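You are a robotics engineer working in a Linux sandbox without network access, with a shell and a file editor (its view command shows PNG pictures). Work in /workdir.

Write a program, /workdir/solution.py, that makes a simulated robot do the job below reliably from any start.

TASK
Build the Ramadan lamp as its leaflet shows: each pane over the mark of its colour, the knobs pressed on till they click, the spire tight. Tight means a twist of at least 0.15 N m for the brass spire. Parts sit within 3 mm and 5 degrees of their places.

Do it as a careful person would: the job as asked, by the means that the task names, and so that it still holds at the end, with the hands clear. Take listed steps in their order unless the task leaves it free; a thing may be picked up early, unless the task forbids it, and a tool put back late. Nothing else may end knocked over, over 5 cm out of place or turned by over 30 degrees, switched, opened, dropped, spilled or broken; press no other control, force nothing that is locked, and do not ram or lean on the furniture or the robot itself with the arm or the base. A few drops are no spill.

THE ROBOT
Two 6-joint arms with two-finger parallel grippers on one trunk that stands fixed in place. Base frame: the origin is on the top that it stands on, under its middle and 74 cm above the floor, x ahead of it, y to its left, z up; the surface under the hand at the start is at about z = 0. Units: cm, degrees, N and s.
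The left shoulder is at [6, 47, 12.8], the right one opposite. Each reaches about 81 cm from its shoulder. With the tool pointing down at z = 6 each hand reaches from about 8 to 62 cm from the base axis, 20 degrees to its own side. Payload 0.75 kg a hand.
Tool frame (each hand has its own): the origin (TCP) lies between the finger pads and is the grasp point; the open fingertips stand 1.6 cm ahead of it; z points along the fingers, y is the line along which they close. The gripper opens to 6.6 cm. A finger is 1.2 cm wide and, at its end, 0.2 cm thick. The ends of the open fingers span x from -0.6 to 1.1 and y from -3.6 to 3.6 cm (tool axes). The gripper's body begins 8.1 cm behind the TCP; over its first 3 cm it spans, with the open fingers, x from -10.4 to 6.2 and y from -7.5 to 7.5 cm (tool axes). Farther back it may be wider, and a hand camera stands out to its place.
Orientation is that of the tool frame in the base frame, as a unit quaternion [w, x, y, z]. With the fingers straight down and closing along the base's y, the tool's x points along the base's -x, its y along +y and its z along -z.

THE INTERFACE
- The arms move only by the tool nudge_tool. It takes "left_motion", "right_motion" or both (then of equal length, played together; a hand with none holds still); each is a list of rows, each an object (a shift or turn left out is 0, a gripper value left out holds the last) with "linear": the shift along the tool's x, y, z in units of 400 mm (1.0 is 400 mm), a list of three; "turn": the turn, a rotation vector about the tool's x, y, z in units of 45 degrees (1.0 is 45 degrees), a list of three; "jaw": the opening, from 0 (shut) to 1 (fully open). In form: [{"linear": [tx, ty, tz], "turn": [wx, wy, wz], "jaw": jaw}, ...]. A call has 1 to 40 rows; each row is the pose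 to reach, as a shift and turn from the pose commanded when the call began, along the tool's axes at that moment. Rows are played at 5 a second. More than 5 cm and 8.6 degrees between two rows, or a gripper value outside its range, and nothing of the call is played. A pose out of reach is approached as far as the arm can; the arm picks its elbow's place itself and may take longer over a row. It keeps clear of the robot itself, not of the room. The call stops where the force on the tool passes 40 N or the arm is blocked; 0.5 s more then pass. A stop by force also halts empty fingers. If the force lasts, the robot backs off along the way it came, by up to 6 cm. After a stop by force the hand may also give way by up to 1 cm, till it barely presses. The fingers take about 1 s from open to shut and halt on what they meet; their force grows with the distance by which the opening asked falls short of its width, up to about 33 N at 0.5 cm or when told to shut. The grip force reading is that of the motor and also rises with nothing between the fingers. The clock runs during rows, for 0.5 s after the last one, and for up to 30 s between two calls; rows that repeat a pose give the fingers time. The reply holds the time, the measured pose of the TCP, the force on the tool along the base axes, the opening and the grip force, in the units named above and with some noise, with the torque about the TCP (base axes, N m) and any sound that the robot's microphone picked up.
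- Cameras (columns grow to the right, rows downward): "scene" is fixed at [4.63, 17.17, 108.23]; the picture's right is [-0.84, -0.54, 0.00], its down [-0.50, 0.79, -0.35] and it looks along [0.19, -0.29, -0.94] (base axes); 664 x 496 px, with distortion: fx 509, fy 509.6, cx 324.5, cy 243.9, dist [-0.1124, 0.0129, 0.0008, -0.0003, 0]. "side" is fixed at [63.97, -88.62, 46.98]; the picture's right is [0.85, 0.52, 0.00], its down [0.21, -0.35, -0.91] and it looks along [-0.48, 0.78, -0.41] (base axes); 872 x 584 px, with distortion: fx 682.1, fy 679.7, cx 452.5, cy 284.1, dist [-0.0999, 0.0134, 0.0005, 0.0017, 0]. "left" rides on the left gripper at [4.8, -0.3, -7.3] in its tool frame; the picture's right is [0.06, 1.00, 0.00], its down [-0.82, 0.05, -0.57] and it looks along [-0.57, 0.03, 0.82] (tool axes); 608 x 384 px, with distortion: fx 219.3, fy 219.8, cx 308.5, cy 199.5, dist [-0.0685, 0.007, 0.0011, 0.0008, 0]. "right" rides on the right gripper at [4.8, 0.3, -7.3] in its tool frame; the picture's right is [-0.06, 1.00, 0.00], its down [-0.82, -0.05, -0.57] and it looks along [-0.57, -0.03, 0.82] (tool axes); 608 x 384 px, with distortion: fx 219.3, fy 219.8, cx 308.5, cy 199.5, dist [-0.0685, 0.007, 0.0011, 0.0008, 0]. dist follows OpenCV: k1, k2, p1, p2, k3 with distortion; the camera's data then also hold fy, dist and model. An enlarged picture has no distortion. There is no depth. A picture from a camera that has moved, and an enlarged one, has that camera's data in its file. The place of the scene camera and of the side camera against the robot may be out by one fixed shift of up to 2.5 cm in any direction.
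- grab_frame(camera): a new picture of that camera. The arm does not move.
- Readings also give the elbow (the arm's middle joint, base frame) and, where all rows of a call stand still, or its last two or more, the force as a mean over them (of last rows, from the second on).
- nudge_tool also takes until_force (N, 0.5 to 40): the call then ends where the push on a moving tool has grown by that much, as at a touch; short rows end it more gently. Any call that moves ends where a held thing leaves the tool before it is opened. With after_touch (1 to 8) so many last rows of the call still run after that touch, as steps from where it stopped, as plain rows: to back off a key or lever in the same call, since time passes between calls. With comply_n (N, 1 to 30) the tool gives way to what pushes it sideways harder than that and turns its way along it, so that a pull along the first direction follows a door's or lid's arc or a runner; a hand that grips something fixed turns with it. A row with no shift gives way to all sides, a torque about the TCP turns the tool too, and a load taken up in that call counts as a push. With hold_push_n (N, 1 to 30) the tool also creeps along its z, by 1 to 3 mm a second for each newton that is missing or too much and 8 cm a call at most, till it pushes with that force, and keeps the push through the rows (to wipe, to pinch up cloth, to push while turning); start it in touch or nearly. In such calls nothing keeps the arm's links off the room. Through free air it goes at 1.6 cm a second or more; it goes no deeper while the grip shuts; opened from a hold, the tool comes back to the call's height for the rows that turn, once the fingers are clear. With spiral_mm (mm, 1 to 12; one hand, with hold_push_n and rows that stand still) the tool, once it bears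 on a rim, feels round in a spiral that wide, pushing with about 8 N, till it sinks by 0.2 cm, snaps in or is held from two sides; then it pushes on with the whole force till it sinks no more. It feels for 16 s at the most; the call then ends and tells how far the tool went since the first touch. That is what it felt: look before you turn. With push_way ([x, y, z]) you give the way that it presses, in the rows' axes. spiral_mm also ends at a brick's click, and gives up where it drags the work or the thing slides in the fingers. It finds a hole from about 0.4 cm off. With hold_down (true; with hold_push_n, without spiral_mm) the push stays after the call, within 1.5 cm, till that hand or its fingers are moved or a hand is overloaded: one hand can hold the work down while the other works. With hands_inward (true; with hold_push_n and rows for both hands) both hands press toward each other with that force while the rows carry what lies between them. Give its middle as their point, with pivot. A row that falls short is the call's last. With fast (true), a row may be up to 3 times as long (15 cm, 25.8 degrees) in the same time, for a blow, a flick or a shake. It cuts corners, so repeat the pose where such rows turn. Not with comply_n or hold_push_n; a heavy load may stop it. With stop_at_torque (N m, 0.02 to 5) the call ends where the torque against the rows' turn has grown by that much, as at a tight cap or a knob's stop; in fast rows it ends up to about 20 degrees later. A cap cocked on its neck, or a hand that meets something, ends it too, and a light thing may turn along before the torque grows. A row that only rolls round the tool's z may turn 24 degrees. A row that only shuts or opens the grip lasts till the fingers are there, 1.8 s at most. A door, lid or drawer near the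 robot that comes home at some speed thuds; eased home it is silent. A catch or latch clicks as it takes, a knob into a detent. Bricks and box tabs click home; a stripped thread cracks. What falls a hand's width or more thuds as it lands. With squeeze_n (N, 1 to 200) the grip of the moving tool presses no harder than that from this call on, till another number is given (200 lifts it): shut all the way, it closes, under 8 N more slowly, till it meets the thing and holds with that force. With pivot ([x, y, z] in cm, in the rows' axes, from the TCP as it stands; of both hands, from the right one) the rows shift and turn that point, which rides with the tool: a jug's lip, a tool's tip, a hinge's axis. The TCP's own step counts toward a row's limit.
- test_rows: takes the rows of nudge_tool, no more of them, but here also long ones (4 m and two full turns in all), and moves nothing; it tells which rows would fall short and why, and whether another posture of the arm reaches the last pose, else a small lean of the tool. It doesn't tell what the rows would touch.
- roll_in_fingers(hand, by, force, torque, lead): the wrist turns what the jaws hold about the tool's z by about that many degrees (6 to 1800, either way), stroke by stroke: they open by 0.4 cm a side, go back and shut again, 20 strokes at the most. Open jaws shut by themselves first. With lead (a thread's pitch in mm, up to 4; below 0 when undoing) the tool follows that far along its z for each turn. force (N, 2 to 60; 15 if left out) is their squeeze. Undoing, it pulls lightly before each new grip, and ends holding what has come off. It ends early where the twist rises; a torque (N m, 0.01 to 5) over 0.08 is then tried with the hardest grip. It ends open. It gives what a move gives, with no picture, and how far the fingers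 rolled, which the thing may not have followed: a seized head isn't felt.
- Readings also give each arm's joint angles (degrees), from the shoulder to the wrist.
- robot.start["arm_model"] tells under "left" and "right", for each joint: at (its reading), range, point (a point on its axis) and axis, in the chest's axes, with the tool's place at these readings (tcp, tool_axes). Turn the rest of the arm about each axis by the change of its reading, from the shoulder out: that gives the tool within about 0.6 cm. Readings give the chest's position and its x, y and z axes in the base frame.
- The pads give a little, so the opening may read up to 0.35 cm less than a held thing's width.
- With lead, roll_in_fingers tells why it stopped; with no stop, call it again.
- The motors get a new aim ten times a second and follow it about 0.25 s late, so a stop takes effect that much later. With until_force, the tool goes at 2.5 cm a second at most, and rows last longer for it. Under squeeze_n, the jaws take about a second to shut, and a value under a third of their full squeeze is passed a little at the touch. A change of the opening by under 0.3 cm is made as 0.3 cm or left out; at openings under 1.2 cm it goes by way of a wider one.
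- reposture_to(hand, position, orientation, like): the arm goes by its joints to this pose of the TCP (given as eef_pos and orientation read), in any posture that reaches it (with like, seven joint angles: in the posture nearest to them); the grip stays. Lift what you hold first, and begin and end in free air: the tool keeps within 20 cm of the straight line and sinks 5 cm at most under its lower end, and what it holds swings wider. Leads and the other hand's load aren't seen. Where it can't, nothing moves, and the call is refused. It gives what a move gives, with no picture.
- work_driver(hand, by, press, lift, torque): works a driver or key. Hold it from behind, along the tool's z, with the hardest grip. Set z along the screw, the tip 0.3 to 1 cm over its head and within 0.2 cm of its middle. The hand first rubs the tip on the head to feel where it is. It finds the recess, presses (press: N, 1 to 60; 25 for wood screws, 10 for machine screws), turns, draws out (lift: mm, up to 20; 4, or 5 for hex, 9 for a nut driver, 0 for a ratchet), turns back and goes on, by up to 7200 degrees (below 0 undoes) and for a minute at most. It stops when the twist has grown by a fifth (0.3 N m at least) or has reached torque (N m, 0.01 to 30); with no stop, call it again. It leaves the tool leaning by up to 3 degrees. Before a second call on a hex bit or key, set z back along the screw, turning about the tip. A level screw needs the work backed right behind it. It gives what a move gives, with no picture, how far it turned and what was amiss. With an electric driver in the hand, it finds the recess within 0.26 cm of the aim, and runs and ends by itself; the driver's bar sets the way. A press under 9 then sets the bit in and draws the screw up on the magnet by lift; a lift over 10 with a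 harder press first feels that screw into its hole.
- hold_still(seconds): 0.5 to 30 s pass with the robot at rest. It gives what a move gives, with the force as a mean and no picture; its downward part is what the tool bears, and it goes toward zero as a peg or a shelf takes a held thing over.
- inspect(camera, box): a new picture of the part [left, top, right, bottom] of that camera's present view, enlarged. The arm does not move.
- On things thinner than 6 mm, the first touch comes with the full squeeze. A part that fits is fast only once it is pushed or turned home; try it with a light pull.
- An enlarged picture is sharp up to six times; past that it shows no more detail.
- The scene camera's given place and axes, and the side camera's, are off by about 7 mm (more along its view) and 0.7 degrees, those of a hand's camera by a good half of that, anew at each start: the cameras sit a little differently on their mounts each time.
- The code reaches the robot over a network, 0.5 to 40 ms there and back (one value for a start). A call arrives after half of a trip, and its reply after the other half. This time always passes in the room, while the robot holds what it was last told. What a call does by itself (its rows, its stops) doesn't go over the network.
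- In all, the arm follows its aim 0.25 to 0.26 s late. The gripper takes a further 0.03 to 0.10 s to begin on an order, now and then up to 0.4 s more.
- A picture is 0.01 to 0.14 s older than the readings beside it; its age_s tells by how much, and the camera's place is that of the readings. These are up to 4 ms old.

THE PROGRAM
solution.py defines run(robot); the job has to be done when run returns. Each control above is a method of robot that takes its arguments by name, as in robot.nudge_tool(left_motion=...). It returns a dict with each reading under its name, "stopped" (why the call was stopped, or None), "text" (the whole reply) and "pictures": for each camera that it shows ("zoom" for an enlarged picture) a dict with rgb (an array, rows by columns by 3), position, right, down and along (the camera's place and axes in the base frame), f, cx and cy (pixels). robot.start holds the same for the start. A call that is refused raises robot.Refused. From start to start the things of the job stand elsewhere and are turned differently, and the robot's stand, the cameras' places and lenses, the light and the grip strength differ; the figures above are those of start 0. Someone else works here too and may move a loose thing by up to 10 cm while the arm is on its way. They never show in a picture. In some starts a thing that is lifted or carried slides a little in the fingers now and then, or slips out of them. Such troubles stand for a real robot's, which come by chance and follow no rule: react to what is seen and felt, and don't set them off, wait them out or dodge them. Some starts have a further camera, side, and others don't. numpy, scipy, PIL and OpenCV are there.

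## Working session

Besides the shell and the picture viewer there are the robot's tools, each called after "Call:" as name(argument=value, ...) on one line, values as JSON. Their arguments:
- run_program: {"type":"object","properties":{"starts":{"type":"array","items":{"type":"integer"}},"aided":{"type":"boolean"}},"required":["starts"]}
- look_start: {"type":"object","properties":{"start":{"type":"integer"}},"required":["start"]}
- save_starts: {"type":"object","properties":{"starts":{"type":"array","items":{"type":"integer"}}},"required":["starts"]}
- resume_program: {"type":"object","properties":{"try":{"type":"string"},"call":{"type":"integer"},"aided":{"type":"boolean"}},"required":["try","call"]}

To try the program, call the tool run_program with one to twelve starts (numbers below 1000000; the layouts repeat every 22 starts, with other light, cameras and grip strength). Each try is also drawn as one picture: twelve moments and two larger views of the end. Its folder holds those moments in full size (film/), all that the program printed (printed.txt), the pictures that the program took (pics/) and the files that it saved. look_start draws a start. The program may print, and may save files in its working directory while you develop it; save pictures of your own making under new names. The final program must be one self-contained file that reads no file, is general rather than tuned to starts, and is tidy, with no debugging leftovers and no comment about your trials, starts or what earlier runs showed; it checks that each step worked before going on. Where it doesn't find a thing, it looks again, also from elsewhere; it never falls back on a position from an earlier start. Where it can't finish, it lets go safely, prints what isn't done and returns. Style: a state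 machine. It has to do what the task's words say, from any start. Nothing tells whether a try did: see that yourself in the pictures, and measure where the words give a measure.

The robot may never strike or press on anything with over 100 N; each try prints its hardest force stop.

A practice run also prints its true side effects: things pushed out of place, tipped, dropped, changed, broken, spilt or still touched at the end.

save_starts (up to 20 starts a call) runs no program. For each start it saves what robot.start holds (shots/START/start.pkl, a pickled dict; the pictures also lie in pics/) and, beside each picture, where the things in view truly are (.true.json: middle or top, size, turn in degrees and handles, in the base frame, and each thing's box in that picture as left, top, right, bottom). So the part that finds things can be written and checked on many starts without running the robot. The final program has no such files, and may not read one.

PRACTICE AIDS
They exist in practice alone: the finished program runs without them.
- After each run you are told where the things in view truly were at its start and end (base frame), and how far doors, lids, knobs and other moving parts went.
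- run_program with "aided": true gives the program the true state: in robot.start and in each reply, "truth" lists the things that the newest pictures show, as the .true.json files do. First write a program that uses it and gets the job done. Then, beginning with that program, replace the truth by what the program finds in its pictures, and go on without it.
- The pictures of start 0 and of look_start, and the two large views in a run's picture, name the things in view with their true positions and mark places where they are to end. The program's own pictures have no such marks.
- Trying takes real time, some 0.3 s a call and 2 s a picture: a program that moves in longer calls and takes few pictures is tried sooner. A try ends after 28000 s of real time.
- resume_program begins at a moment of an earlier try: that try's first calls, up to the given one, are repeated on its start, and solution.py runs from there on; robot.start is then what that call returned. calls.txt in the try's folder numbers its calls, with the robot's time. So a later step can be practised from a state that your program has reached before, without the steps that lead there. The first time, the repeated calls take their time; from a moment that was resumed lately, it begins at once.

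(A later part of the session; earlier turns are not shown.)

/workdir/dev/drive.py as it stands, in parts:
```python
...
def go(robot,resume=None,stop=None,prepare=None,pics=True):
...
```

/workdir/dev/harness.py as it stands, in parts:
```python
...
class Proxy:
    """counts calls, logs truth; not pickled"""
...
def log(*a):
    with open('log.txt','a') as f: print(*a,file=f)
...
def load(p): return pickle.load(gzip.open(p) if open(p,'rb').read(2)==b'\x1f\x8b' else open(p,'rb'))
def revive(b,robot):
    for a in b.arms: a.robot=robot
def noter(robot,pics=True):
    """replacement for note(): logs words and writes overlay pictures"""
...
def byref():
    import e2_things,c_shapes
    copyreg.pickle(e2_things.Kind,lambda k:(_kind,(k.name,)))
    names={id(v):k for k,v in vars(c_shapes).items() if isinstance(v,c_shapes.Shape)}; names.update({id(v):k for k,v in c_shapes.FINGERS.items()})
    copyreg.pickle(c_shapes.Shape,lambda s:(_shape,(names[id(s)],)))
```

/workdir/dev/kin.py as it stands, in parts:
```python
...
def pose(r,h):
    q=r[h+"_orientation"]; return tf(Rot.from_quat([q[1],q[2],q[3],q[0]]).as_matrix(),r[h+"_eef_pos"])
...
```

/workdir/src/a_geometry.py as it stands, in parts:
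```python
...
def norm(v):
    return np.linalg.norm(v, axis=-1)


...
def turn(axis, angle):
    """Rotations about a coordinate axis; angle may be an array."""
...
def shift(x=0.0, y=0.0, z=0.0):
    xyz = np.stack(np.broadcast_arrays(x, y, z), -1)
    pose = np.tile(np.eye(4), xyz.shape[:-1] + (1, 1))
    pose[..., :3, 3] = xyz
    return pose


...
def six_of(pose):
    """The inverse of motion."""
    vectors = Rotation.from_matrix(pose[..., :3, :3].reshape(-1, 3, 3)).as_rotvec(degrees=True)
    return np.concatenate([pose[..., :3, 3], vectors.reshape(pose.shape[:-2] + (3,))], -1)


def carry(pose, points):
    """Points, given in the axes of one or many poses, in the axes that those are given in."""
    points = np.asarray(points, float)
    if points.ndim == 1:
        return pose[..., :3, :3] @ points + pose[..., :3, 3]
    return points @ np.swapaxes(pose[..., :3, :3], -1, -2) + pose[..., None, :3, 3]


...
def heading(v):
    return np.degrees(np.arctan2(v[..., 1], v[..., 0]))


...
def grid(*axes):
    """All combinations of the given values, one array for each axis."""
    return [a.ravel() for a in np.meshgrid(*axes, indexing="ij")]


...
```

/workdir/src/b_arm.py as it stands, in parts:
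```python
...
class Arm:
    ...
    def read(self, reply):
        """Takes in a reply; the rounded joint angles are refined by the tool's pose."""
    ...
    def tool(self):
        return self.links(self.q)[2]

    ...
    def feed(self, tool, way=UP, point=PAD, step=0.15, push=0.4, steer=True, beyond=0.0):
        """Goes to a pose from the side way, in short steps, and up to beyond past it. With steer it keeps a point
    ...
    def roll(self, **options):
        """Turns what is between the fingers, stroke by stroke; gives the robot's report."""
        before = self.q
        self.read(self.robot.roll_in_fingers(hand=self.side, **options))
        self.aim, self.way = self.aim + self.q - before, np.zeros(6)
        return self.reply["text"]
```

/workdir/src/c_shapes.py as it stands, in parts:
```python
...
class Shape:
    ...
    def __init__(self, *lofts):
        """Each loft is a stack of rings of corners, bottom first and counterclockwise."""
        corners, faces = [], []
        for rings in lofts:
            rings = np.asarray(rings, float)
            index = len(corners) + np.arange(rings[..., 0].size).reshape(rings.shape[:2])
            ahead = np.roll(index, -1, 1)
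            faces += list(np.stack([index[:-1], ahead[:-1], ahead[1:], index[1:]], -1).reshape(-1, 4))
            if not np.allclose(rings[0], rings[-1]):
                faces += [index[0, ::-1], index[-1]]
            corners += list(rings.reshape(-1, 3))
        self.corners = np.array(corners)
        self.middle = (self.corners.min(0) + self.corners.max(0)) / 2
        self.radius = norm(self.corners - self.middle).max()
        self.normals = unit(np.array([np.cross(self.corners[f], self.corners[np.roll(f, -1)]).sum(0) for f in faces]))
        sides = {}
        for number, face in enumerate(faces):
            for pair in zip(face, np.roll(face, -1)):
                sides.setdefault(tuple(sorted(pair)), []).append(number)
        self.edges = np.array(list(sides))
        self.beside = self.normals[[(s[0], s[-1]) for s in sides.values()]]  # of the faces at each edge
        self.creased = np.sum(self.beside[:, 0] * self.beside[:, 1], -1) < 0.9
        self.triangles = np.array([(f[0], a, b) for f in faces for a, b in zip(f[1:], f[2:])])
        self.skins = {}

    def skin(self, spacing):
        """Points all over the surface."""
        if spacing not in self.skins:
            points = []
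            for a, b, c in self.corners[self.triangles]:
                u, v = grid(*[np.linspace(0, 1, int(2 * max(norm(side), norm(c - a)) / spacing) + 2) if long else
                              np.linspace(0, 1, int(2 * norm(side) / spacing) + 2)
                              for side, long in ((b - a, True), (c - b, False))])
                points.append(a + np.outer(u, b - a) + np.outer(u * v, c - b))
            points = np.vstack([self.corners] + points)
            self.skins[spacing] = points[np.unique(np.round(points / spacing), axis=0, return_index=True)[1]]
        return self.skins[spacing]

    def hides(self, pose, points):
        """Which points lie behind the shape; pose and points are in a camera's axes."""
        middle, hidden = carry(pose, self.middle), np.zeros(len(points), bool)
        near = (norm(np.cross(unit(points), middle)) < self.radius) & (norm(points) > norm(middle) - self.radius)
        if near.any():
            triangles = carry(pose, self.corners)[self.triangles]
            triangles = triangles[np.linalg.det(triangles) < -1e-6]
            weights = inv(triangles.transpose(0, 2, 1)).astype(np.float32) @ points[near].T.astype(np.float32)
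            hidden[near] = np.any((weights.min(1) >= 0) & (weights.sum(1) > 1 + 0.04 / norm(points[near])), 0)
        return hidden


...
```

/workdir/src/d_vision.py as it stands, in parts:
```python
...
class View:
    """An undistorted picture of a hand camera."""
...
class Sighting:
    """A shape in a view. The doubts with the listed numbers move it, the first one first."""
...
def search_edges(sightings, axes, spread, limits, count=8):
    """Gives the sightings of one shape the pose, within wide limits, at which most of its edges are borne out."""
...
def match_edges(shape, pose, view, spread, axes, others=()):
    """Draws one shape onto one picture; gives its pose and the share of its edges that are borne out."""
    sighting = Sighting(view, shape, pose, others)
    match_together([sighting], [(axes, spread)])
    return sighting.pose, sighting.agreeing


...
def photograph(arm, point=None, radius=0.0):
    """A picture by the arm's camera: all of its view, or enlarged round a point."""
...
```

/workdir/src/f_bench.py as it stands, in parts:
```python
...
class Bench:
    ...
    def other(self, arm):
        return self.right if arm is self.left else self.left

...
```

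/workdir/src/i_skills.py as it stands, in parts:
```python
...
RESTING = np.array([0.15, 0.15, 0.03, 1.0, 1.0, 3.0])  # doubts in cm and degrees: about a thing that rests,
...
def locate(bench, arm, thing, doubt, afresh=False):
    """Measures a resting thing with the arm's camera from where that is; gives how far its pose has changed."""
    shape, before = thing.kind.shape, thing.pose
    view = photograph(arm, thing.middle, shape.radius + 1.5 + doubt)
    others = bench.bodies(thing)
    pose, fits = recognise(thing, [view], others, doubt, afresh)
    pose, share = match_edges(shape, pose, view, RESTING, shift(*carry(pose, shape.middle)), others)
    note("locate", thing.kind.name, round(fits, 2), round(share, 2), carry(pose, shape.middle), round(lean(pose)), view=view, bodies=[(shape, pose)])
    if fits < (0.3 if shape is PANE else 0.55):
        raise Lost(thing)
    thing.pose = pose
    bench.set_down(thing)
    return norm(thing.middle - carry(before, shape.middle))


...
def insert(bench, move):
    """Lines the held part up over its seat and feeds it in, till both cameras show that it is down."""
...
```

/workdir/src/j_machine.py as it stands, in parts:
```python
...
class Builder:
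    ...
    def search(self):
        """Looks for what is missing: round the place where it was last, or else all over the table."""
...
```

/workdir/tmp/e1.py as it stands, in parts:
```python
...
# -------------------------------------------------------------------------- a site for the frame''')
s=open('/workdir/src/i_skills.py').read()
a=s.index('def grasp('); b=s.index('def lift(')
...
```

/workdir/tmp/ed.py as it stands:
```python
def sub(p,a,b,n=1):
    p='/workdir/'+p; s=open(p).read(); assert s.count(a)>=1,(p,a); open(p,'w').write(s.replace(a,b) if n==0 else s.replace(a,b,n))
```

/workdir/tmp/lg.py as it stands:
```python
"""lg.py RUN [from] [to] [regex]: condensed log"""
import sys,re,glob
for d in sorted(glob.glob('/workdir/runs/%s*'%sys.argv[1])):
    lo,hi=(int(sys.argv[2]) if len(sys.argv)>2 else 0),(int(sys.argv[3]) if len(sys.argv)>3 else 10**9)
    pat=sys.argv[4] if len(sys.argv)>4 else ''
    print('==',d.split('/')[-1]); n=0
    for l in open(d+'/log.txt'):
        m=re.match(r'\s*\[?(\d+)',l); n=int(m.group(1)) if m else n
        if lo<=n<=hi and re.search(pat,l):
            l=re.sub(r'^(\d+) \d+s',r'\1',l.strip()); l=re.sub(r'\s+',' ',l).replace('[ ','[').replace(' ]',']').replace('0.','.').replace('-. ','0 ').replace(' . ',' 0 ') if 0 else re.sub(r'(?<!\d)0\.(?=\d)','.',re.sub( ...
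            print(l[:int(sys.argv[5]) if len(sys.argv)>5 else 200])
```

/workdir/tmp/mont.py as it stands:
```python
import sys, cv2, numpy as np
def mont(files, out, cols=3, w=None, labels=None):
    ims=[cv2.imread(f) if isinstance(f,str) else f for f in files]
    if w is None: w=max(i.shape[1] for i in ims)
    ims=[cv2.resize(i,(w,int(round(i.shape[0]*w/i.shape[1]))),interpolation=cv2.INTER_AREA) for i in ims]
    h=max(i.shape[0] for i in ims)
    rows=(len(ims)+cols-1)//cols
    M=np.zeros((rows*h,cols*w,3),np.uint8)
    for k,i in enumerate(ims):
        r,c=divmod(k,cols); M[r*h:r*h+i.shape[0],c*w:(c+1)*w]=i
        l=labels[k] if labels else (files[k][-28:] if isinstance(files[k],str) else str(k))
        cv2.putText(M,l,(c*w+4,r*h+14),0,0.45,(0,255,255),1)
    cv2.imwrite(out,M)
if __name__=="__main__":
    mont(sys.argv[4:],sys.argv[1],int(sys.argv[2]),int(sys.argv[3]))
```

View /workdir/tmp/m.png

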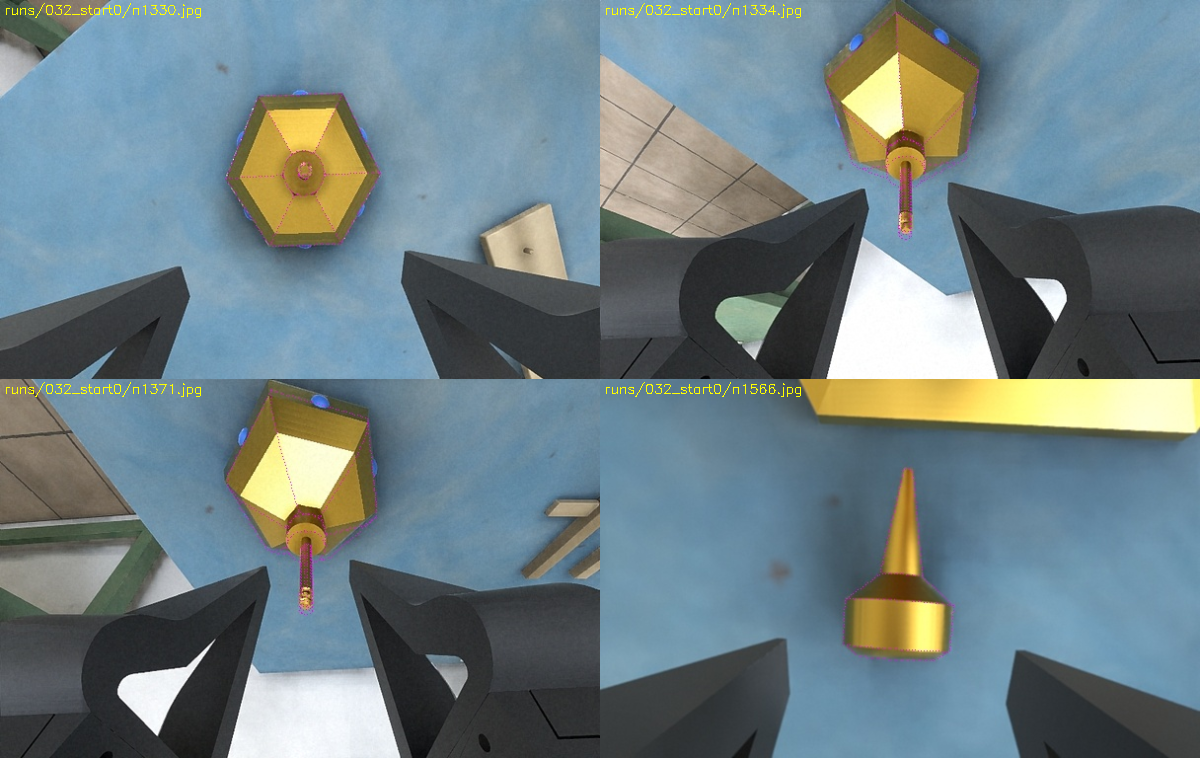

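```bash
cd /workdir && ls runs/032_start0/pics | head -5; ls runs/032_start0/pics | wc -l; cat runs/032_start0/pics/$(ls runs/032_start0/pics | grep 'zoom.json' | head -1) | cut -c1-600; grep -n inspect runs/032_start0/calls.txt | awk -F: '$1>942' | cat -n | awk '$2>=1328 && $2<=1372' 
```

```text
1020_zoom.json
1020_zoom.png
1021_zoom.json
1021_zoom.png
1022_zoom.json
296
{"position": [26.39, 11.24, 26.06], "right": [0.8207, 0.5704, 0.0302], "down": [0.456, -0.686, 0.567], "along": [0.3442, -0.4515, -0.8232], "f": 614.8, "cx": 305.4, "cy": 349.7, "age_s": 0.035}
    81	1330:1330 1532.6 s inspect
    82	1334:1334 1540.0 s inspect
    83	1355:1355 1560.5 s inspect
    84	1357:1357 1562.2 s inspect
    85	1359:1359 1564.1 s inspect
    86	1361:1361 1566.1 s inspect
    87	1363:1363 1568.0 s inspect
    88	1366:1366 1578.1 s inspect
    89	1368:1368 1583.4 s inspect
    90	1371:1371 1591.0 s inspect
```

```bash
cd /workdir && ls runs/032_start0/pics | grep json | sed 's/_zoom.json//' | sort -n | awk '$1>1320 && $1<1375' | tr '\n' ' '; cat > tmp/lv.py <<'E'
import sys,json; sys.path.insert(0,'/workdir/dev')
from drive import *
from show import bgr,dots,mont
byref()
def machine(run,n=None):
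    ns=sorted(int(re.search(r'c(\d+)\.pkl',p).group(1)) for p in glob.glob(f'/workdir/runs/{run}/c[0-9]*.pkl'))
    k=ns[-1] if n is None else max([m for m in ns if m<=n] or ns[:1])
    return load(f'/workdir/runs/{run}/c{k}.pkl')[0]
def view(run,n,b,width=6.6,side=None):
    p=json.load(open(f'/workdir/runs/{run}/pics/{n:03d}_zoom.json')); p['rgb']=cv2.imread(f'/workdir/runs/{run}/pics/{n:03d}_zoom.png')[...,::-1].copy()
    best=None
    for a in b.arms:
        if side and a.side!=side: continue
        w=a.width; a.width=width; v=View(a,p); a.width=w
        if np.isfinite(v.q).all() and (best is None or norm(v.pose[:3,3]-a.shoulder[:3,3])<norm(best.pose[:3,3]-best.arm.shoulder[:3,3])): best=v
    return best
E
cat > tmp/d1.py <<'E'
from lv import *
R='032_start0'; m=machine(R,1327); b=m.bench; D=b.the(dome)
T=shift(38.5,-50.7,0)@turn(Z,heading(D.pose[:3,0]))
for n,w in((1330,6.6),(1334,3.7),(1368,6.6),(1371,3.7)):
    v=view(R,n,b,w); s=[Sighting(v,DOME,T,[])]
    search_edges(s,T,np.array([.5,.5,.5,1,1,3]),[1,1,1,0,0,10]); print(n,v.q,six_of(inv(T)@s[0].pose),s[0].pose[:3,3],s[0].agreeing)
print([a.errors for a in b.arms])
E
cd tmp && python d1.py
```

```text
1322 1328 1354 1355 1358 1359 1360 1361 Traceback (most recent call last):
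  File "/workdir/tmp/d1.py", line 5, in <module>
    v=view(R,n,b,w); s=[Sighting(v,DOME,T,[])]
  File "/workdir/tmp/lv.py", line 10, in view
    p=json.load(open(f'/workdir/runs/{run}/pics/{n:03d}_zoom.json')); p['rgb']=cv2.imread(f'/workdir/runs/{run}/pics/{n:03d}_zoom.png')[...,::-1].copy()
                ~~~~^^^^^^^^^^^^^^^^^^^^^^^^^^^^^^^^^^^^^^^^^^^^^^^
FileNotFoundError: [Errno 2] No such file or directory: '/workdir/runs/032_start0/pics/1330_zoom.json'
```

```bash
cd /workdir && ls runs/032_start0/pics | grep json | sed 's/_zoom.json//' | sort -n | tr '\n' ' ' | cut -c1-200; echo; grep inspect runs/032_start0/calls.txt | awk '$1>942{printf "%s ", $1}' | cut -c1-200; echo;  ls runs/032_start0/pics | grep json | sed 's/_zoom.json//' | sort -n | tail -3; grep inspect runs/032_start0/calls.txt | tail -3
```

```text
1020 1021 1022 1023 1026 1027 1056 1057 1058 1059 1060 1061 1062 1063 1066 1069 1095 1096 1100 1101 1102 1103 1123 1124 1125 1126 1135 1136 1137 1138 1142 1148 1173 1174 1178 1179 1180 1181 1196 1197 

958 959 960 961 964 965 993 994 995 996 997 998 999 1000 1003 1006 1032 1033 1037 1038 1039 1040 1059 1060 1061 1062 1071 1072 1073 1074 1078 1084 1109 1110 1113 1114 1115 1116 1131 1132 1133 1134 114

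1748
1749
1750
1676 1910.8 s inspect
1677 1910.9 s inspect
1678 1910.9 s inspect
```

```bash
cd /workdir && python - <<'E'
import sys; sys.path.insert(0,'/workdir/tmp')
from ed import sub
sub('tmp/lv.py','''    p=json.load''','''    files=sorted(int(os.path.basename(f).split('_')[0]) for f in glob.glob(f'/workdir/runs/{run}/pics/*_zoom.json'))
    calls=[int(l.split()[0]) for l in open(f'/workdir/runs/{run}/calls.txt') if 'inspect' in l][-len(files):]
    n=files[calls.index(n)]
    p=json.load''')
E
cd tmp && python d1.py
```

```text
1330 [  2.62   1.97  96.    -6.44  87.81 -58.08] [ 0.09 -0.06 -0.04  0.06  0.1  -1.03] [ 38.61 -50.7   -0.04] 0.8933767143524054
1334 [ -0.95 -13.92 129.06 -10.22  47.65  36.01] [ 0.13 -0.1  -0.02  0.04 -0.03 -0.97] [ 38.67 -50.71  -0.02] 0.8889218247974768
1368 [-14.69 -16.99 115.6   10.44  73.65 132.68] [ -0.17   0.08   0.91   0.08  -0.22 -11.69] [ 38.31 -50.72   0.91] 0.5748426579652618
1371 [ -9.32 -15.41 130.51   6.1   45.18  -9.42] [ -0.41   0.23   0.41   0.71   0.56 -17.25] [ 38.03 -50.73   0.41] 0.7118020316693171
[array([[ 0.01,  0.03,  0.01, -0.36,  0.32,  0.01],
       [ 0.55, -0.56,  0.11, -1.06, -0.13,  0.84],
       [ 0.  ,  0.15,  0.21,  0.21,  0.06, -0.05],
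       [-0.2 ,  0.01,  0.5 ,  0.33, -0.1 ,  0.07]]), array([[-0.01, -0.03, -0.04, -0.16,  0.37,  0.01],
       [ 0.67, -0.06, -0.84, -1.76,  0.62, -1.52],
       [ 0.  , -0.02,  0.22,  0.07, -0.03,  0.03],
       [ 0.3 ,  0.4 , -0.02,  0.05,  0.79,  0.32]])]
```

```bash
cd /workdir && python - <<'E'
import sys; sys.path.insert(0,'/workdir/tmp')
from ed import sub
sub('src/i_skills.py','''    pose, share = match_edges(shape, pose, view, RESTING, shift(*carry(pose, shape.middle)), others)
''','''    sighting, leeway = Sighting(view, shape, pose, others), min(0.15 * shape.radius, 0.9)
    search_edges([sighting], shift(*carry(pose, shape.middle)), RESTING, [leeway, leeway, 0, 0, 0, 8], 3)
    pose, share = sighting.pose, sighting.agreeing
''')
E
cat > solution.py <<'E'
import sys; sys.path.insert(0,'/workdir/dev')
from drive import *
def run(robot):
    byref(); robot=Proxy(robot); robot.n=1683; a_geometry.LISTENERS.append(noter(robot,0))
    m=load('/workdir/runs/032_start0/c1683.pkl')[0]; b=m.bench; revive(b,robot); b.setbacks=0
    a=m.move.arm; o=b.other(a)
    def tr(w):
        v=photograph(o,a.tool[:3,3]-(0,0,1),3); cv2.imwrite('n%04d.jpg'%robot.n,v.rgb[...,::-1])
        log(robot.n,w,a.tool[:3,3],round(a.q[5]),a.force,a.width,[{k:t[k] for k in t if k not in('name','size','box','boxes')} for t in robot.truth if 'spire' in t['name']],[t['yaw'] for t in robot.truth if 'dome' in t['name']])
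    tr('start')
    left=a.feed(shift(z=-0.2)@a.tool,step=0.1,steer=False,push=0.3,beyond=0.5); log(left,a.lead); tr('on')
    for k in range(6):
        a.roll(by=720,force=15,torque=0.25,lead=1.0); tr('rolled')
E
```

```text
(no output)
```

Call:
resume_program(try="032_start0", call=1683, aided=true)

```text
start 0: the program ran to its end; ended at 1921 s after 15 calls; force stops 0; side effects: fan bead small is still touched; picture: runs/033_start0/film.png
truly, at the start (base frame, cm): six-sided frame middle [29.8, 0.2, 7.3], turned -79.0 degrees; battery candle middle [42.9, 3.2, 4.3], turned 54.0 degrees; red pane middle [37.0, 36.1, 5.7], turned -6.0 degrees; green pane middle [35.6, 23.6, 5.7], turned -6.0 degrees; red pane middle [36.6, 32.0, 5.7], turned -6.0 degrees; green pane middle [35.2, 19.4, 5.7], turned -6.0 degrees; red pane middle [36.1, 27.8, 5.7], turned -6.0 degrees; green pane middle [34.7, 15.3, 5.7], turned -6.0 degrees; six-sided collar middle [42.2, -23.7, 1.7], turned -95.0 degrees; brass dome middle [38.5, -50.7, 5.9], turned 92.0 degrees; large blue bead middle [23.2, 35.8, 1.1], turned -105.0 degrees; small white bead middle [18.8, 19.7, 0.8], turned 31.0 degrees; corner knob middle [11.9, -35.8, 0.6], turned 147.0 degrees; corner knob middle [17.6, 4.9, 0.6], turned -168.0 degrees; corner knob middle [10.7, -19.2, 0.6], turned -5.0 degrees; corner knob middle [32.1, -12.6, 0.6], turned -102.0 degrees
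truly, at the end (base frame, cm): six-sided frame middle [22.9, 6.2, 7.3], turned -104.0 degrees; battery candle middle [23.0, 6.2, 7.9], turned 25.0 degrees; green pane middle [21.4, 11.6, 8.1], turned 16.0 degrees; red pane middle [17.5, 7.6, 8.1], turned -104.0 degrees; green pane middle [28.4, 4.9, 8.1], turned -104.0 degrees; red pane middle [24.5, 0.8, 8.1], turned -164.0 degrees; green pane middle [19.0, 2.2, 8.1], turned -44.0 degrees; six-sided collar middle [22.9, 6.3, 13.2], turned -104.0 degrees; brass dome middle [22.9, 6.3, 18.9], turned -163.0 degrees; large blue bead middle [22.9, 6.2, 21.3], turned -144.0 degrees; small white bead middle [22.5, 6.3, 25.0], turned 90.0 degrees; corner knob middle [29.2, 8.0, 14.9], turned -76.0 degrees; corner knob middle [21.4, 0.0, 14.9], turned -134.0 degrees; corner knob middle [18.3, 10.7, 14.9], turned -161.0 degrees; corner knob middle [27.6, 1.7, 14.9], turned -72.0 degrees; corner knob middle [24.5, 12.5, 14.9], turned -55.0 degrees
```

```bash
cd /workdir; cat runs/033_start0/log.txt | cut -c1-420; python tmp/mont.py tmp/m.png 4 330 runs/033_start0/n*.jpg
```

```text
1684 start [22.93  6.29 26.67] 5 [ 4.6 -9.9  3.7] 2.24 [] [-163.0]
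1.2176709303491116 1.1176709303491137
1686 on [22.66  6.3  27.69] 4 [ 2.1 -6.6 14.9] 0.0 [] [-163.0]
   [1687] the jaws are shut, and hold nothing fingers rolled: 0.0 / strokes: 0 / stopped: the jaws are shut, and hold nothing
1688 rolled [22.66  6.41 27.74] 5 [-3.4  6.7 -4.2] 0.0 [] [-163.0]
   [1689] the jaws are shut, and hold nothing fingers rolled: 0.0 / strokes: 0 / stopped: the jaws are shut, and hold nothing
1690 rolled [22.67  6.38 27.74] 5 [-1.9  4.1 -1.5] 0.0 [] [-163.0]
   [1691] the jaws are shut, and hold nothing fingers rolled: 0.0 / strokes: 0 / stopped: the jaws are shut, and hold nothing
1692 rolled [22.67  6.38 27.74] 5 [-1.   3.3 -0.3] 0.0 [] [-163.0]
   [1693] the jaws are shut, and hold nothing fingers rolled: 0.0 / strokes: 0 / stopped: the jaws are shut, and hold nothing
1694 rolled [22.68  6.37 27.74] 5 [-1.4  3.4 -0.7] 0.0 [] [-163.0]
   [1695] the jaws are shut, and hold nothing fingers rolled: 0.0 / strokes: 0 / stopped: the jaws are shut, and hold nothing
1696 rolled [22.68  6.37 27.74] 5 [-1.4  3.2 -0.8] 0.0 [] [-163.0]
   [1697] the jaws are shut, and hold nothing fingers rolled: 0.0 / strokes: 0 / stopped: the jaws are shut, and hold nothing
1698 rolled [22.67  6.37 27.74] 5 [-1.8  2.7  0.9] 0.0 [] [-163.0]
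```

View /workdir/tmp/m.png

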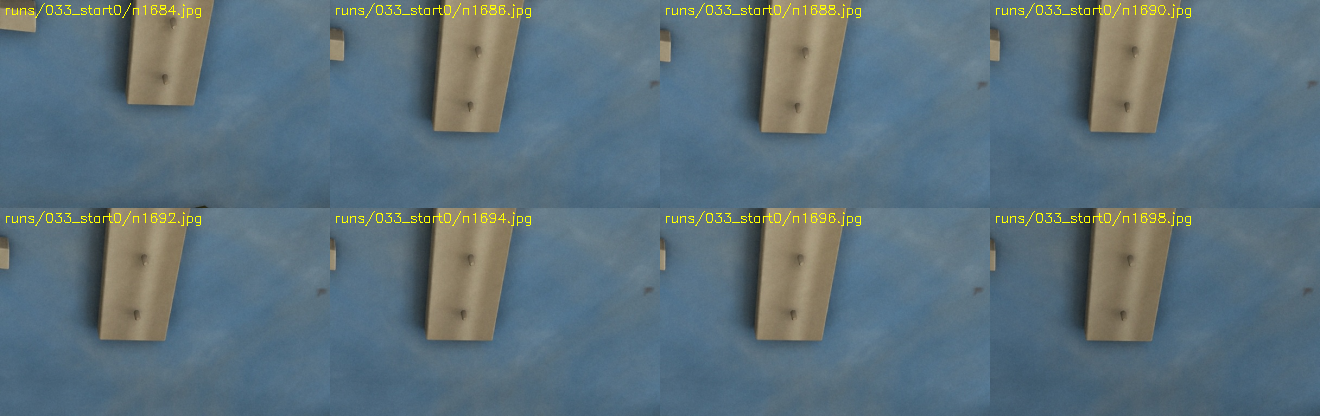

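```bash
cd /workdir && python - <<'E'
import sys; sys.path.insert(0,'/workdir/tmp')
s=open('src/c_shapes.py').read()
a=s.index('    def skin('); b=s.index('    def hides(')
s=s[:a]+'''    @lru_cache(None)
    def skin(self, spacing):
        """Points all over the surface."""
        def thin(points):
            return points[np.unique(np.round(points / spacing) @ (1, 1e3, 1e6), return_index=True)[1]]

        patches = [self.corners]
        for a, b, c in self.corners[self.triangles]:
            u, v = grid(*[np.linspace(0, 1, int(2 * side / spacing) + 2) for side in (max(norm(b - a), norm(c - a)), norm(c - b))])
            patches.append(thin(a + np.outer(u, b - a) + np.outer(u * v, c - b)))
        return thin(np.vstack(patches))

'''+s[b:]
s=s.replace("        self.skins = {}\n","")
open('src/c_shapes.py','w').write(s)
E
cd tmp && python mem.py; cd ..; cat > solution.py <<'E'
import sys; sys.path.insert(0,'/workdir/dev')
from drive import *
def stop(m,s):
    if s=='choose' and len(m.bench.steps)==8: del m.bench.steps[3]; del m.bench.steps[:2]
    return m.bench.setbacks>4
def screw(a):
    o=B[0].other(a); robot=a.robot
    def tr(w):
        v=photograph(o,a.tool[:3,3]-(0,0,1),3); cv2.imwrite('w%04d.jpg'%robot.n,v.rgb[...,::-1])
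        log(robot.n,w,a.tool[:3,3],round(a.q[5]),a.force,a.width,[{k:t[k] for k in t if k not in('name','size','box','boxes')} for t in robot.truth if 'spire' in t['name']],[t['yaw'] for t in robot.truth if 'dome' in t['name']])
    tr('start')
    left=a.feed(shift(z=-0.2)@a.tool,step=0.1,steer=False,push=0.3,beyond=0.5); log(left,a.lead); tr('on')
    for k in range(6):
        a.roll(by=720,force=15,torque=0.25,lead=1.0); tr('rolled')
    return True
B=[]
def stop2(m,s):
    B[:]=[m.bench]; return stop(m,s)
j_machine.screw=screw
def run(robot):
    go(robot,pics=1,stop=stop2)
E
```

```text
import 80 80 0.2
load 85 83 0.2
skin frame 95 91 0.4
skin leaflet 144 120 0.6
obst 144 121 0.8
plan 144 128 1.2
plan spire 144 138 2.8
search 168 150 3.0
```

Call:
run_program(starts=[0,1,2,3], aided=true)

```text
start 0: the program ran to its end; ended at 332 s after 162 calls; force stops 0; side effects: none; picture: runs/034_start0/film.png
truly, at the start (base frame, cm): six-sided frame middle [29.8, 0.2, 7.3], turned -79.0 degrees; battery candle middle [42.9, 3.2, 4.3], turned 54.0 degrees; red pane middle [37.0, 36.1, 5.7], turned -6.0 degrees; green pane middle [35.6, 23.6, 5.7], turned -6.0 degrees; red pane middle [36.6, 32.0, 5.7], turned -6.0 degrees; green pane middle [35.2, 19.4, 5.7], turned -6.0 degrees; red pane middle [36.1, 27.8, 5.7], turned -6.0 degrees; green pane middle [34.7, 15.3, 5.7], turned -6.0 degrees; six-sided collar middle [42.2, -23.7, 1.7], turned -95.0 degrees; brass dome middle [38.5, -50.7, 5.9], turned 92.0 degrees; large blue bead middle [23.2, 35.8, 1.1], turned -105.0 degrees; small white bead middle [18.8, 19.7, 0.8], turned 31.0 degrees; corner knob middle [11.9, -35.8, 0.6], turned 147.0 degrees; corner knob middle [17.6, 4.9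, 0.6], turned -168.0 degrees; corner knob middle [10.7, -19.2, 0.6], turned -5.0 degrees; corner knob middle [32.1, -12.6, 0.6], turned -102.0 degrees
truly, at the end (base frame, cm): six-sided frame middle [26.9, 0.8, 7.3], turned -79.0 degrees; battery candle middle [42.9, 3.2, 4.3], turned 54.0 degrees; red pane middle [37.0, 36.1, 5.7], turned -6.0 degrees; green pane middle [35.6, 23.6, 5.7], turned -6.0 degrees; red pane middle [36.6, 32.0, 5.7], turned -6.0 degrees; green pane middle [35.2, 19.4, 5.7], turned -6.0 degrees; red pane middle [36.1, 27.8, 5.7], turned -6.0 degrees; green pane middle [34.7, 15.3, 5.7], turned -6.0 degrees; six-sided collar middle [42.2, -23.7, 1.7], turned -95.0 degrees; brass dome middle [38.5, -50.7, 5.9], turned 92.0 degrees; large blue bead middle [23.2, 35.8, 1.1], turned -105.0 degrees; small white bead middle [18.8, 19.7, 0.8], turned 31.0 degrees; corner knob middle [11.9, -35.8, 0.6], turned 147.0 degrees; corner knob middle [17.6, 4.9, 0.6], turned -168.0 degrees; corner knob middle [10.7, -19.2, 0.6], turned -5.0 degrees; corner knob middle [32.1, -12.6, 0.6], turned -102.0 degrees

start 1: the program ran to its end; ended at 972 s after 716 calls; force stops 0; side effects: none; picture: runs/034_start1/film.png
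truly, at the start (base frame, cm): six-sided frame middle [32.7, -1.4, 7.3], turned -89.0 degrees; battery candle middle [41.2, 12.9, 4.3], turned 76.0 degrees; red pane middle [32.1, 32.9, 5.7], turned -3.0 degrees; green pane middle [31.4, 20.4, 5.7], turned -3.0 degrees; red pane middle [31.9, 28.7, 5.7], turned -3.0 degrees; green pane middle [31.1, 16.2, 5.7], turned -3.0 degrees; red pane middle [31.6, 24.5, 5.7], turned -3.0 degrees; green pane middle [30.8, 12.0, 5.7], turned -3.0 degrees; six-sided collar middle [40.9, -22.3, 1.7], turned -89.0 degrees; brass dome middle [45.0, -42.1, 5.9], turned -14.0 degrees; large blue bead middle [40.4, 20.1, 1.1], turned 45.0 degrees; small white bead middle [22.6, 10.6, 0.8], turned 36.0 degrees; corner knob middle [9.4, 3.6, 0.6], turned 158.0 degrees; corner knob middle [18.7, -4.0, 0.6], turned -118.0 degrees; corner knob middle [29.2, -13.2, 1.9], turned -73.0 degrees; corner knob middle [47.1, 4.3, 0.6], turned 125.0 degrees
truly, at the end (base frame, cm): six-sided frame middle [19.0, 3.8, 7.3], turned -94.0 degrees; battery candle middle [41.2, 12.9, 4.3], turned 76.0 degrees; red pane middle [32.2, 33.1, 5.7], turned -4.0 degrees; green pane middle [31.3, 20.5, 5.7], turned -4.0 degrees; red pane middle [31.9, 28.9, 5.7], turned -4.0 degrees; green pane middle [31.0, 16.3, 5.7], turned -4.0 degrees; red pane middle [31.6, 24.7, 5.7], turned -4.0 degrees; green pane middle [30.7, 12.1, 5.7], turned -4.0 degrees; six-sided collar middle [19.0, 3.9, 13.2], turned -34.0 degrees; brass dome middle [19.0, 3.9, 18.9], turned 26.0 degrees; large blue bead middle [19.0, 3.9, 21.3], turned 147.0 degrees; small white bead middle [19.0, 3.9, 23.2], turned -145.0 degrees; corner knob middle [9.4, 3.6, 0.6], turned 158.0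 degrees; corner knob middle [16.0, -21.6, 0.6], turned 150.0 degrees; corner knob middle [29.2, -13.2, 1.9], turned -73.0 degrees; corner knob middle [47.1, 4.3, 0.6], turned 125.0 degrees

start 2: the program ran to its end; ended at 1500 s after 858 calls; force stops 0; side effects: none; picture: runs/034_start2/film.png
truly, at the start (base frame, cm): six-sided frame middle [38.5, -11.6, 7.3], turned 1.0 degrees; battery candle middle [30.7, 26.2, 4.3], turned -163.0 degrees; red pane middle [47.5, 26.8, 5.7], turned -20.0 degrees; green pane middle [43.1, 15.0, 5.7], turned -20.0 degrees; red pane middle [46.0, 22.9, 5.7], turned -20.0 degrees; green pane middle [41.6, 11.0, 5.7], turned -20.0 degrees; red pane middle [44.6, 18.9, 5.7], turned -20.0 degrees; green pane middle [40.2, 7.1, 5.7], turned -20.0 degrees; six-sided collar middle [40.4, -32.5, 1.7], turned -98.0 degrees; brass dome middle [41.6, -55.7, 5.9], turned 108.0 degrees; large blue bead middle [32.4, 16.5, 1.1], turned -90.0 degrees; small white bead middle [16.5, 14.5, 0.8], turned -141.0 degrees; corner knob middle [11.6, -22.3, 0.6], turned 73.0 degrees; corner knob middle [22.9, 1.1, 0.6], turned -19.0 degrees; corner knob middle [25.5, -17.1, 0.6], turned 114.0 degrees; corner knob middle [18.7, -11.8, 0.6], turned -11.0 degrees
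truly, at the end (base frame, cm): six-sided frame middle [20.3, 4.6, 7.3], turned 23.0 degrees; battery candle middle [30.7, 26.2, 4.3], turned -163.0 degrees; red pane middle [47.5, 26.8, 5.7], turned -20.0 degrees; green pane middle [43.1, 15.0, 5.7], turned -20.0 degrees; red pane middle [46.0, 22.9, 5.7], turned -20.0 degrees; green pane middle [41.6, 11.0, 5.7], turned -20.0 degrees; red pane middle [44.6, 18.9, 5.7], turned -20.0 degrees; green pane middle [40.2, 7.1, 5.7], turned -20.0 degrees; six-sided collar middle [20.3, 4.5, 13.2], turned -97.0 degrees; brass dome middle [20.3, 4.5, 18.9], turned -157.0 degrees; large blue bead middle [20.3, 4.6, 21.3], turned 54.0 degrees; small white bead middle [20.3, 4.5, 23.2], turned -162.0 degrees; corner knob middle [11.6, -22.3, 0.6], turned 73.0 degrees; corner knob middle [4.5, -15.6, 0.6], turned -30.0 degrees; corner knob middle [25.5, -17.1, 0.6], turned 114.0 degrees; corner knob middle [18.7, -11.8, 0.6], turned -11.0 degrees
The lamp is built.

start 3: the program ran to its end; ended at 1008 s after 541 calls; force stops 0; side effects: none; picture: runs/034_start3/film.png
truly, at the start (base frame, cm): six-sided frame middle [19.8, 6.6, 7.3], turned -28.0 degrees; battery candle middle [9.6, 30.6, 4.3], turned 31.0 degrees; red pane middle [38.8, 37.1, 5.7], turned -7.0 degrees; green pane middle [37.3, 24.6, 5.7], turned -7.0 degrees; red pane middle [38.3, 33.0, 5.7], turned -7.0 degrees; green pane middle [36.7, 20.4, 5.7], turned -7.0 degrees; red pane middle [37.8, 28.8, 5.7], turned -7.0 degrees; green pane middle [36.2, 16.3, 5.7], turned -7.0 degrees; six-sided collar middle [41.5, -21.0, 1.7], turned -90.0 degrees; brass dome middle [46.2, -38.0, 5.9], turned -41.0 degrees; large blue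 bead middle [42.5, 0.9, 1.1], turned -37.0 degrees; small white bead middle [34.4, 1.8, 0.8], turned 53.0 degrees; corner knob middle [12.2, -12.8, 0.6], turned 0.0 degrees; corner knob middle [15.5, -31.4, 1.8], turned -86.0 degrees; corner knob middle [26.7, -33.6, 0.6], turned 17.0 degrees; corner knob middle [38.9, -6.6, 0.6], turned -49.0 degrees
truly, at the end (base frame, cm): six-sided frame middle [19.8, 6.6, 7.3], turned -28.0 degrees; battery candle middle [9.6, 30.6, 4.3], turned 31.0 degrees; red pane middle [38.8, 37.1, 5.7], turned -7.0 degrees; green pane middle [37.3, 24.6, 5.7], turned -7.0 degrees; red pane middle [38.3, 33.0, 5.7], turned -7.0 degrees; green pane middle [36.7, 20.4, 5.7], turned -7.0 degrees; red pane middle [37.8, 28.8, 5.7], turned -7.0 degrees; green pane middle [36.2, 16.3, 5.7], turned -7.0 degrees; six-sided collar middle [19.8, 6.6, 13.2], turned 31.0 degrees; brass dome middle [19.8, 6.6, 18.9], turned 31.0 degrees; large blue bead middle [19.7, 6.6, 21.3], turned -89.0 degrees; small white bead middle [19.7, 6.6, 23.2], turned -130.0 degrees; corner knob middle [12.2, -12.8, 0.6], turned 0.0 degrees; corner knob middle [15.5, -31.4, 1.8], turned -86.0 degrees; corner knob middle [26.7, -33.6, 0.6], turned 17.0 degrees; corner knob middle [38.9, -6.6, 0.6], turned -49.0 degrees
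The lamp is built.
```

```bash
cd /workdir; python tmp/lg.py 034 0 9999 'SETBACK|stock|calibrated|END|move|lamp|rolled|heard| on \[|start|before pull|searched' 260 | head -130
```

```text
== 034_start0
64 SETBACK the pictures of the frame do not agree
152 calibrated [26.78 .87 0. 0. 0. -18.68] [.01 .01 .02 .03 .01 .01 .01 .01 .01 .02 .02 .02 .04 .01 .02 .02 .02 .02]
152 stock [.91 -.92 .89 -.91 .89 -.81] []
154 SETBACK there is no room to grip the knob
156 SETBACK there is no room to grip the knob
158 SETBACK there is no room to grip the knob
160 SETBACK there is no room to grip the knob
162 SETBACK there is no room to grip the knob
END cpu 39 MB 350
== 034_start1
86 calibrated [32.18 -1.34 0. 0. 0. 31.34] [.09 .05 .03 .04 .04 .07 .04 .05 .04 .05 .04 .02 .02 .02 .03 .06 .01]
86 stock [-.91 .84 -.91 .89 -.78 .84] []
88 move left 0 0 [8.61 19.26 1.25]
91 SETBACK the spire is not where it was
106 searched True []
108 move left 15 15 [7.6 21. 0.]
144 move right 0 0 [16.2 -20.36 .65]
182 move left 22 0 [5.21 12.06 1.25]
229 before pull .84
249 state find_lamp
252 lamp [18.57 3.92 .08 .01 .14 25.42] .85
255 move right 0 0 seat
317 move right 10 10 seat
374 move left 15 15 seat
450 move left 0 0 seat
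527 move left 52 38 [8.4 18.6 0.]
564 move left 0 0 seat
601 start [18.75 3.8 26.48] -7 [3.8 -10.4 3.4] 2.35 [] [26.0]
607 on [18.71 3.82 26.37] -7 [4. -10.6 8.] 2.35 [] [26.0]
[608] the force on the tool changed by as much as was asked; the commanded pose is now the measured one stopped: the force on the tool changed by as much as was asked; the commanded pose is now the measured one / fingers rolled: 287.0 / strokes: 5
609 rolled [18.52 3.9 30.49] 153 [-1.3 3.5 -4.9] 6.6 [] [26.0]
[610] the jaws are shut, and hold nothing fingers rolled: .0 / strokes: 0 / stopped: the jaws are shut, and hold nothing
611 rolled [18.5 3.88 30.68] 153 [1. -5.1 3.7] .0 [] [26.0]
[612] the jaws are shut, and hold nothing fingers rolled: .0 / strokes: 0 / stopped: the jaws are shut, and hold nothing
613 rolled [18.5 3.89 30.69] 153 [.6 -3.9 1.6] .0 [] [26.0]
[614] the jaws are shut, and hold nothing fingers rolled: .0 / strokes: 0 / stopped: the jaws are shut, and hold nothing
615 rolled [18.5 3.9 30.69] 153 [1.1 -4.8 3.] .0 [] [26.0]
[616] the jaws are shut, and hold nothing fingers rolled: .0 / strokes: 0 / stopped: the jaws are shut, and hold nothing
617 rolled [18.5 3.92 30.71] 153 [1.3 -4.2 2.4] .0 [] [26.0]
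[618] the jaws are shut, and hold nothing fingers rolled: .0 / strokes: 0 / stopped: the jaws are shut, and hold nothing
619 rolled [18.5 3.92 30.72] 153 [1.2 -3.9 1.5] .0 [] [26.0]
630 SETBACK the spire is not home
663 SETBACK the dome is not where it was
663 state find_lamp
667 lamp [18.65 3.93 .14 -.12 .16 25.84] .82
667 SETBACK no room for the hand to come in
680 SETBACK the spire is not where it was
693 searched True ['spire']
716 SETBACK the left arm was stopped: out of reach
END cpu 89 MB 313
== 034_start2
87 SETBACK the pictures of the frame do not agree
172 calibrated [38.43 -11.53 0. 0. 0. 60.18] [.01 .01 .02 .02 .02 .04 .01 .02 .01 .02 .01 .03 .01 .02 .01 .03 .01 .01]
172 stock [.92 -.93 .88 -.68 .75 -.92] []
175 move right 0 0 [18.6 -17.76 .65]
212 move right 0 0 [3.6 -16.24 .65]
252 before pull .81
277 state find_lamp
280 lamp [19.78 2.44 -.06 -.1 .06 76.63] .84
285 before pull .79
299 state find_lamp
302 lamp [20.32 4.88 -.08 .07 -.12 82.82] .84
305 move right 0 0 seat
365 move right 20 20 seat
386 SETBACK the right arm was stopped: stopped in row 2 (right hand): the held thing left the tool; the commanded pose is now the measured one
400 searched True []
402 move right 20 20 seat
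460 move left 15 15 seat
530 move left 30 30 seat
593 move left 0 0 [21.61 28.2 1.25]
631 move left 38 52 [4.4 14.2 0.]
651 SETBACK the left arm was stopped: stopped in row 1 (left hand): the held thing left the tool; the commanded pose is now the measured one
665 searched True []
667 move left 18 18 [5.4 12.46 1.25]
709 move left 22 0 [21.61 28.2 1.25]
748 move left 52 38 [4.4 14.2 0.]
788 move left 0 0 seat
828 start [20.07 4.89 26.51] 0 [4. -10.4 3.7] 2.26 [] [-157.0]
836 on [20.11 4.88 26.12] 0 [3.8 -9.5 7.1] 2.26 [] [-157.0]
[837] None fingers rolled: 383.0 / strokes: 5
838 rolled [20.09 4.86 25.42] 147 [2.4 -4.8 1.1] 6.59 [] [-158.0]
[839] None fingers rolled: 217.0 / strokes: 4
840 rolled [19.74 4.99 23.23] 146 [1.7 -6. .7] 6.59 [] [-157.0]
[841] the force on the tool changed by as much as was asked; the commanded pose is now the measured one stopped: the force on the tool changed by as much as was asked; the commanded pose is now the measured one / fingers rolled: .0 / strokes: 0
842 rolled [19.59 4.8 23.78] 32 [-1.1 2. -2.8] 6.59 [] [-157.0]
[843] None fingers rolled: 720.0 / strokes: 6
844 rolled [20.27 4.91 24.09] 39 [-1.1 3.6 -2.3] 5.23 [] [-158.0]
[845] the force on the tool changed by as much as was asked; the commanded pose is now the measured one stopped: the force on the tool changed by as much as was asked; the commanded pose is now the measured one / fingers rolled: 680.0 / strokes: 7
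846 rolled [19.91 4.83 26.93] 125 [.2 -.2 -2.4] 6.59 [] [-159.0]
[847] it turns too hard, or the strokes slip, at about .12 N m fingers rolled: 36.0 / strokes: 3 / stopped: it turns too hard, or the strokes slip, at about .12 N m
848 rolled [19.95 5.02 27.93] 7 [.2 -.7 -.4] 3.59 [] [-157.0]
END cpu 98 MB 355
== 034_start3
84 calibrated [19.53 6.82 0. 0. 0. 31.84] [.05 .04 .02 .06 .05 .03 .06 .05 .03 .03 .03 .02 .01 .01 .03 .04 .01 .02]
84 stock [.9 -.85 .79 -.9 .82 -.85] []
87 move right 0 0 seat
152 move right 20 20 seat
212 move left 15 15 seat
301 move left 0 0 seat
385 move left 0 0 [24.79 40.86 1.25]
434 move left 38 52 [36.6 5. 0.]
474 move left 0 0 seat
514 start [19.69 7.13 26.2] 4 [-.5 -2.4 1.5] 2.35 [] [32.0]
519 on [19.65 7.1 26.15] 4 [0. -2.5 13.4] 2.35 [] [32.0]
[520] None fingers rolled: 331.0 / strokes: 7
521 rolled [19.58 6.88 25.48] 151 [-.3 -1.6 1.5] 5.78 [] [30.0]
[522] None fingers rolled: 298.0 / strokes: 6
523 rolled [19.74 6.92 25.01] 149 [1.3 -1.2 1.7] 5.62 [] [30.0]
[524] None fingers rolled: 476.0 / strokes: 6
525 rolled [19.68 6.86 24.11] 156 [1. -2.7 1.5] 5.59 [] [30.0]
[526] the twist at the wrist rose to the torque asked for fingers rolled: 499.0 / strokes: 7 / stopped: the twist at the wrist rose to the torque asked for
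527 rolled [19.79 6.73 24.28] 138 [2.1 -2.9 2.1] 3.24 [] [31.0]
[528] the arm has no room for the strokes fingers rolled: 243.0 / strokes: 6 / stopped: the arm has no room for the strokes
529 rolled [19.96 6.72 24.5] 172 [-.9 2.8 .3] 2.05 [] [32.0]
[530] None fingers rolled: 521.0 / strokes: 6
531 rolled [19.89 6.81 24.16] 150 [-.4 .1 .7] 5.35 [] [30.0]
END cpu 68 MB 329
```

```bash
cd /workdir && python tmp/mont.py tmp/m.png 4 330 runs/034_start3/w*.jpg runs/034_start1/w060*.jpg runs/034_start1/w0611.jpg; grep -A3 -n "\[520\]" runs/034_start3/log.txt | cut -c1-300; sed -n '520,531p' runs/034_start3/calls.txt; python tmp/lg.py 034_start3 531 999
```

```text
137:   [520] None fingers rolled: 331.0 / strokes: 7
138-521 rolled [19.58  6.88 25.48] 151 [-0.3 -1.6  1.5] 5.78 [] [30.0]
139-   [522] None fingers rolled: 298.0 / strokes: 6
140-523 rolled [19.74  6.92 25.01] 149 [ 1.3 -1.2  1.7] 5.62 [] [30.0]
520 677.4 s roll_in_fingers
521 677.5 s inspect
522 741.8 s roll_in_fingers
523 741.8 s inspect
524 807.9 s roll_in_fingers
525 807.9 s inspect
526 871.1 s roll_in_fingers
527 871.1 s inspect
528 921.9 s roll_in_fingers
529 921.9 s inspect
530 990.7 s roll_in_fingers
531 990.7 s inspect
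== 034_start3
531 rolled [19.89 6.81 24.16] 150 [-.4 .1 .7] 5.35 [] [30.0]
535 state check
539 sight spire [-.02 .01 -.03 .09 -.05 .38] base [-.05 -.03 -.01] [-.01 -.07 .17] .91/202 .52/248 .88/149 .88/173 .00/0 .53/127
539 seated [.03 0. -.02 -.07 .3 1.59] .69
539 state choose
539 state finish
END cpu 68 MB 329
```

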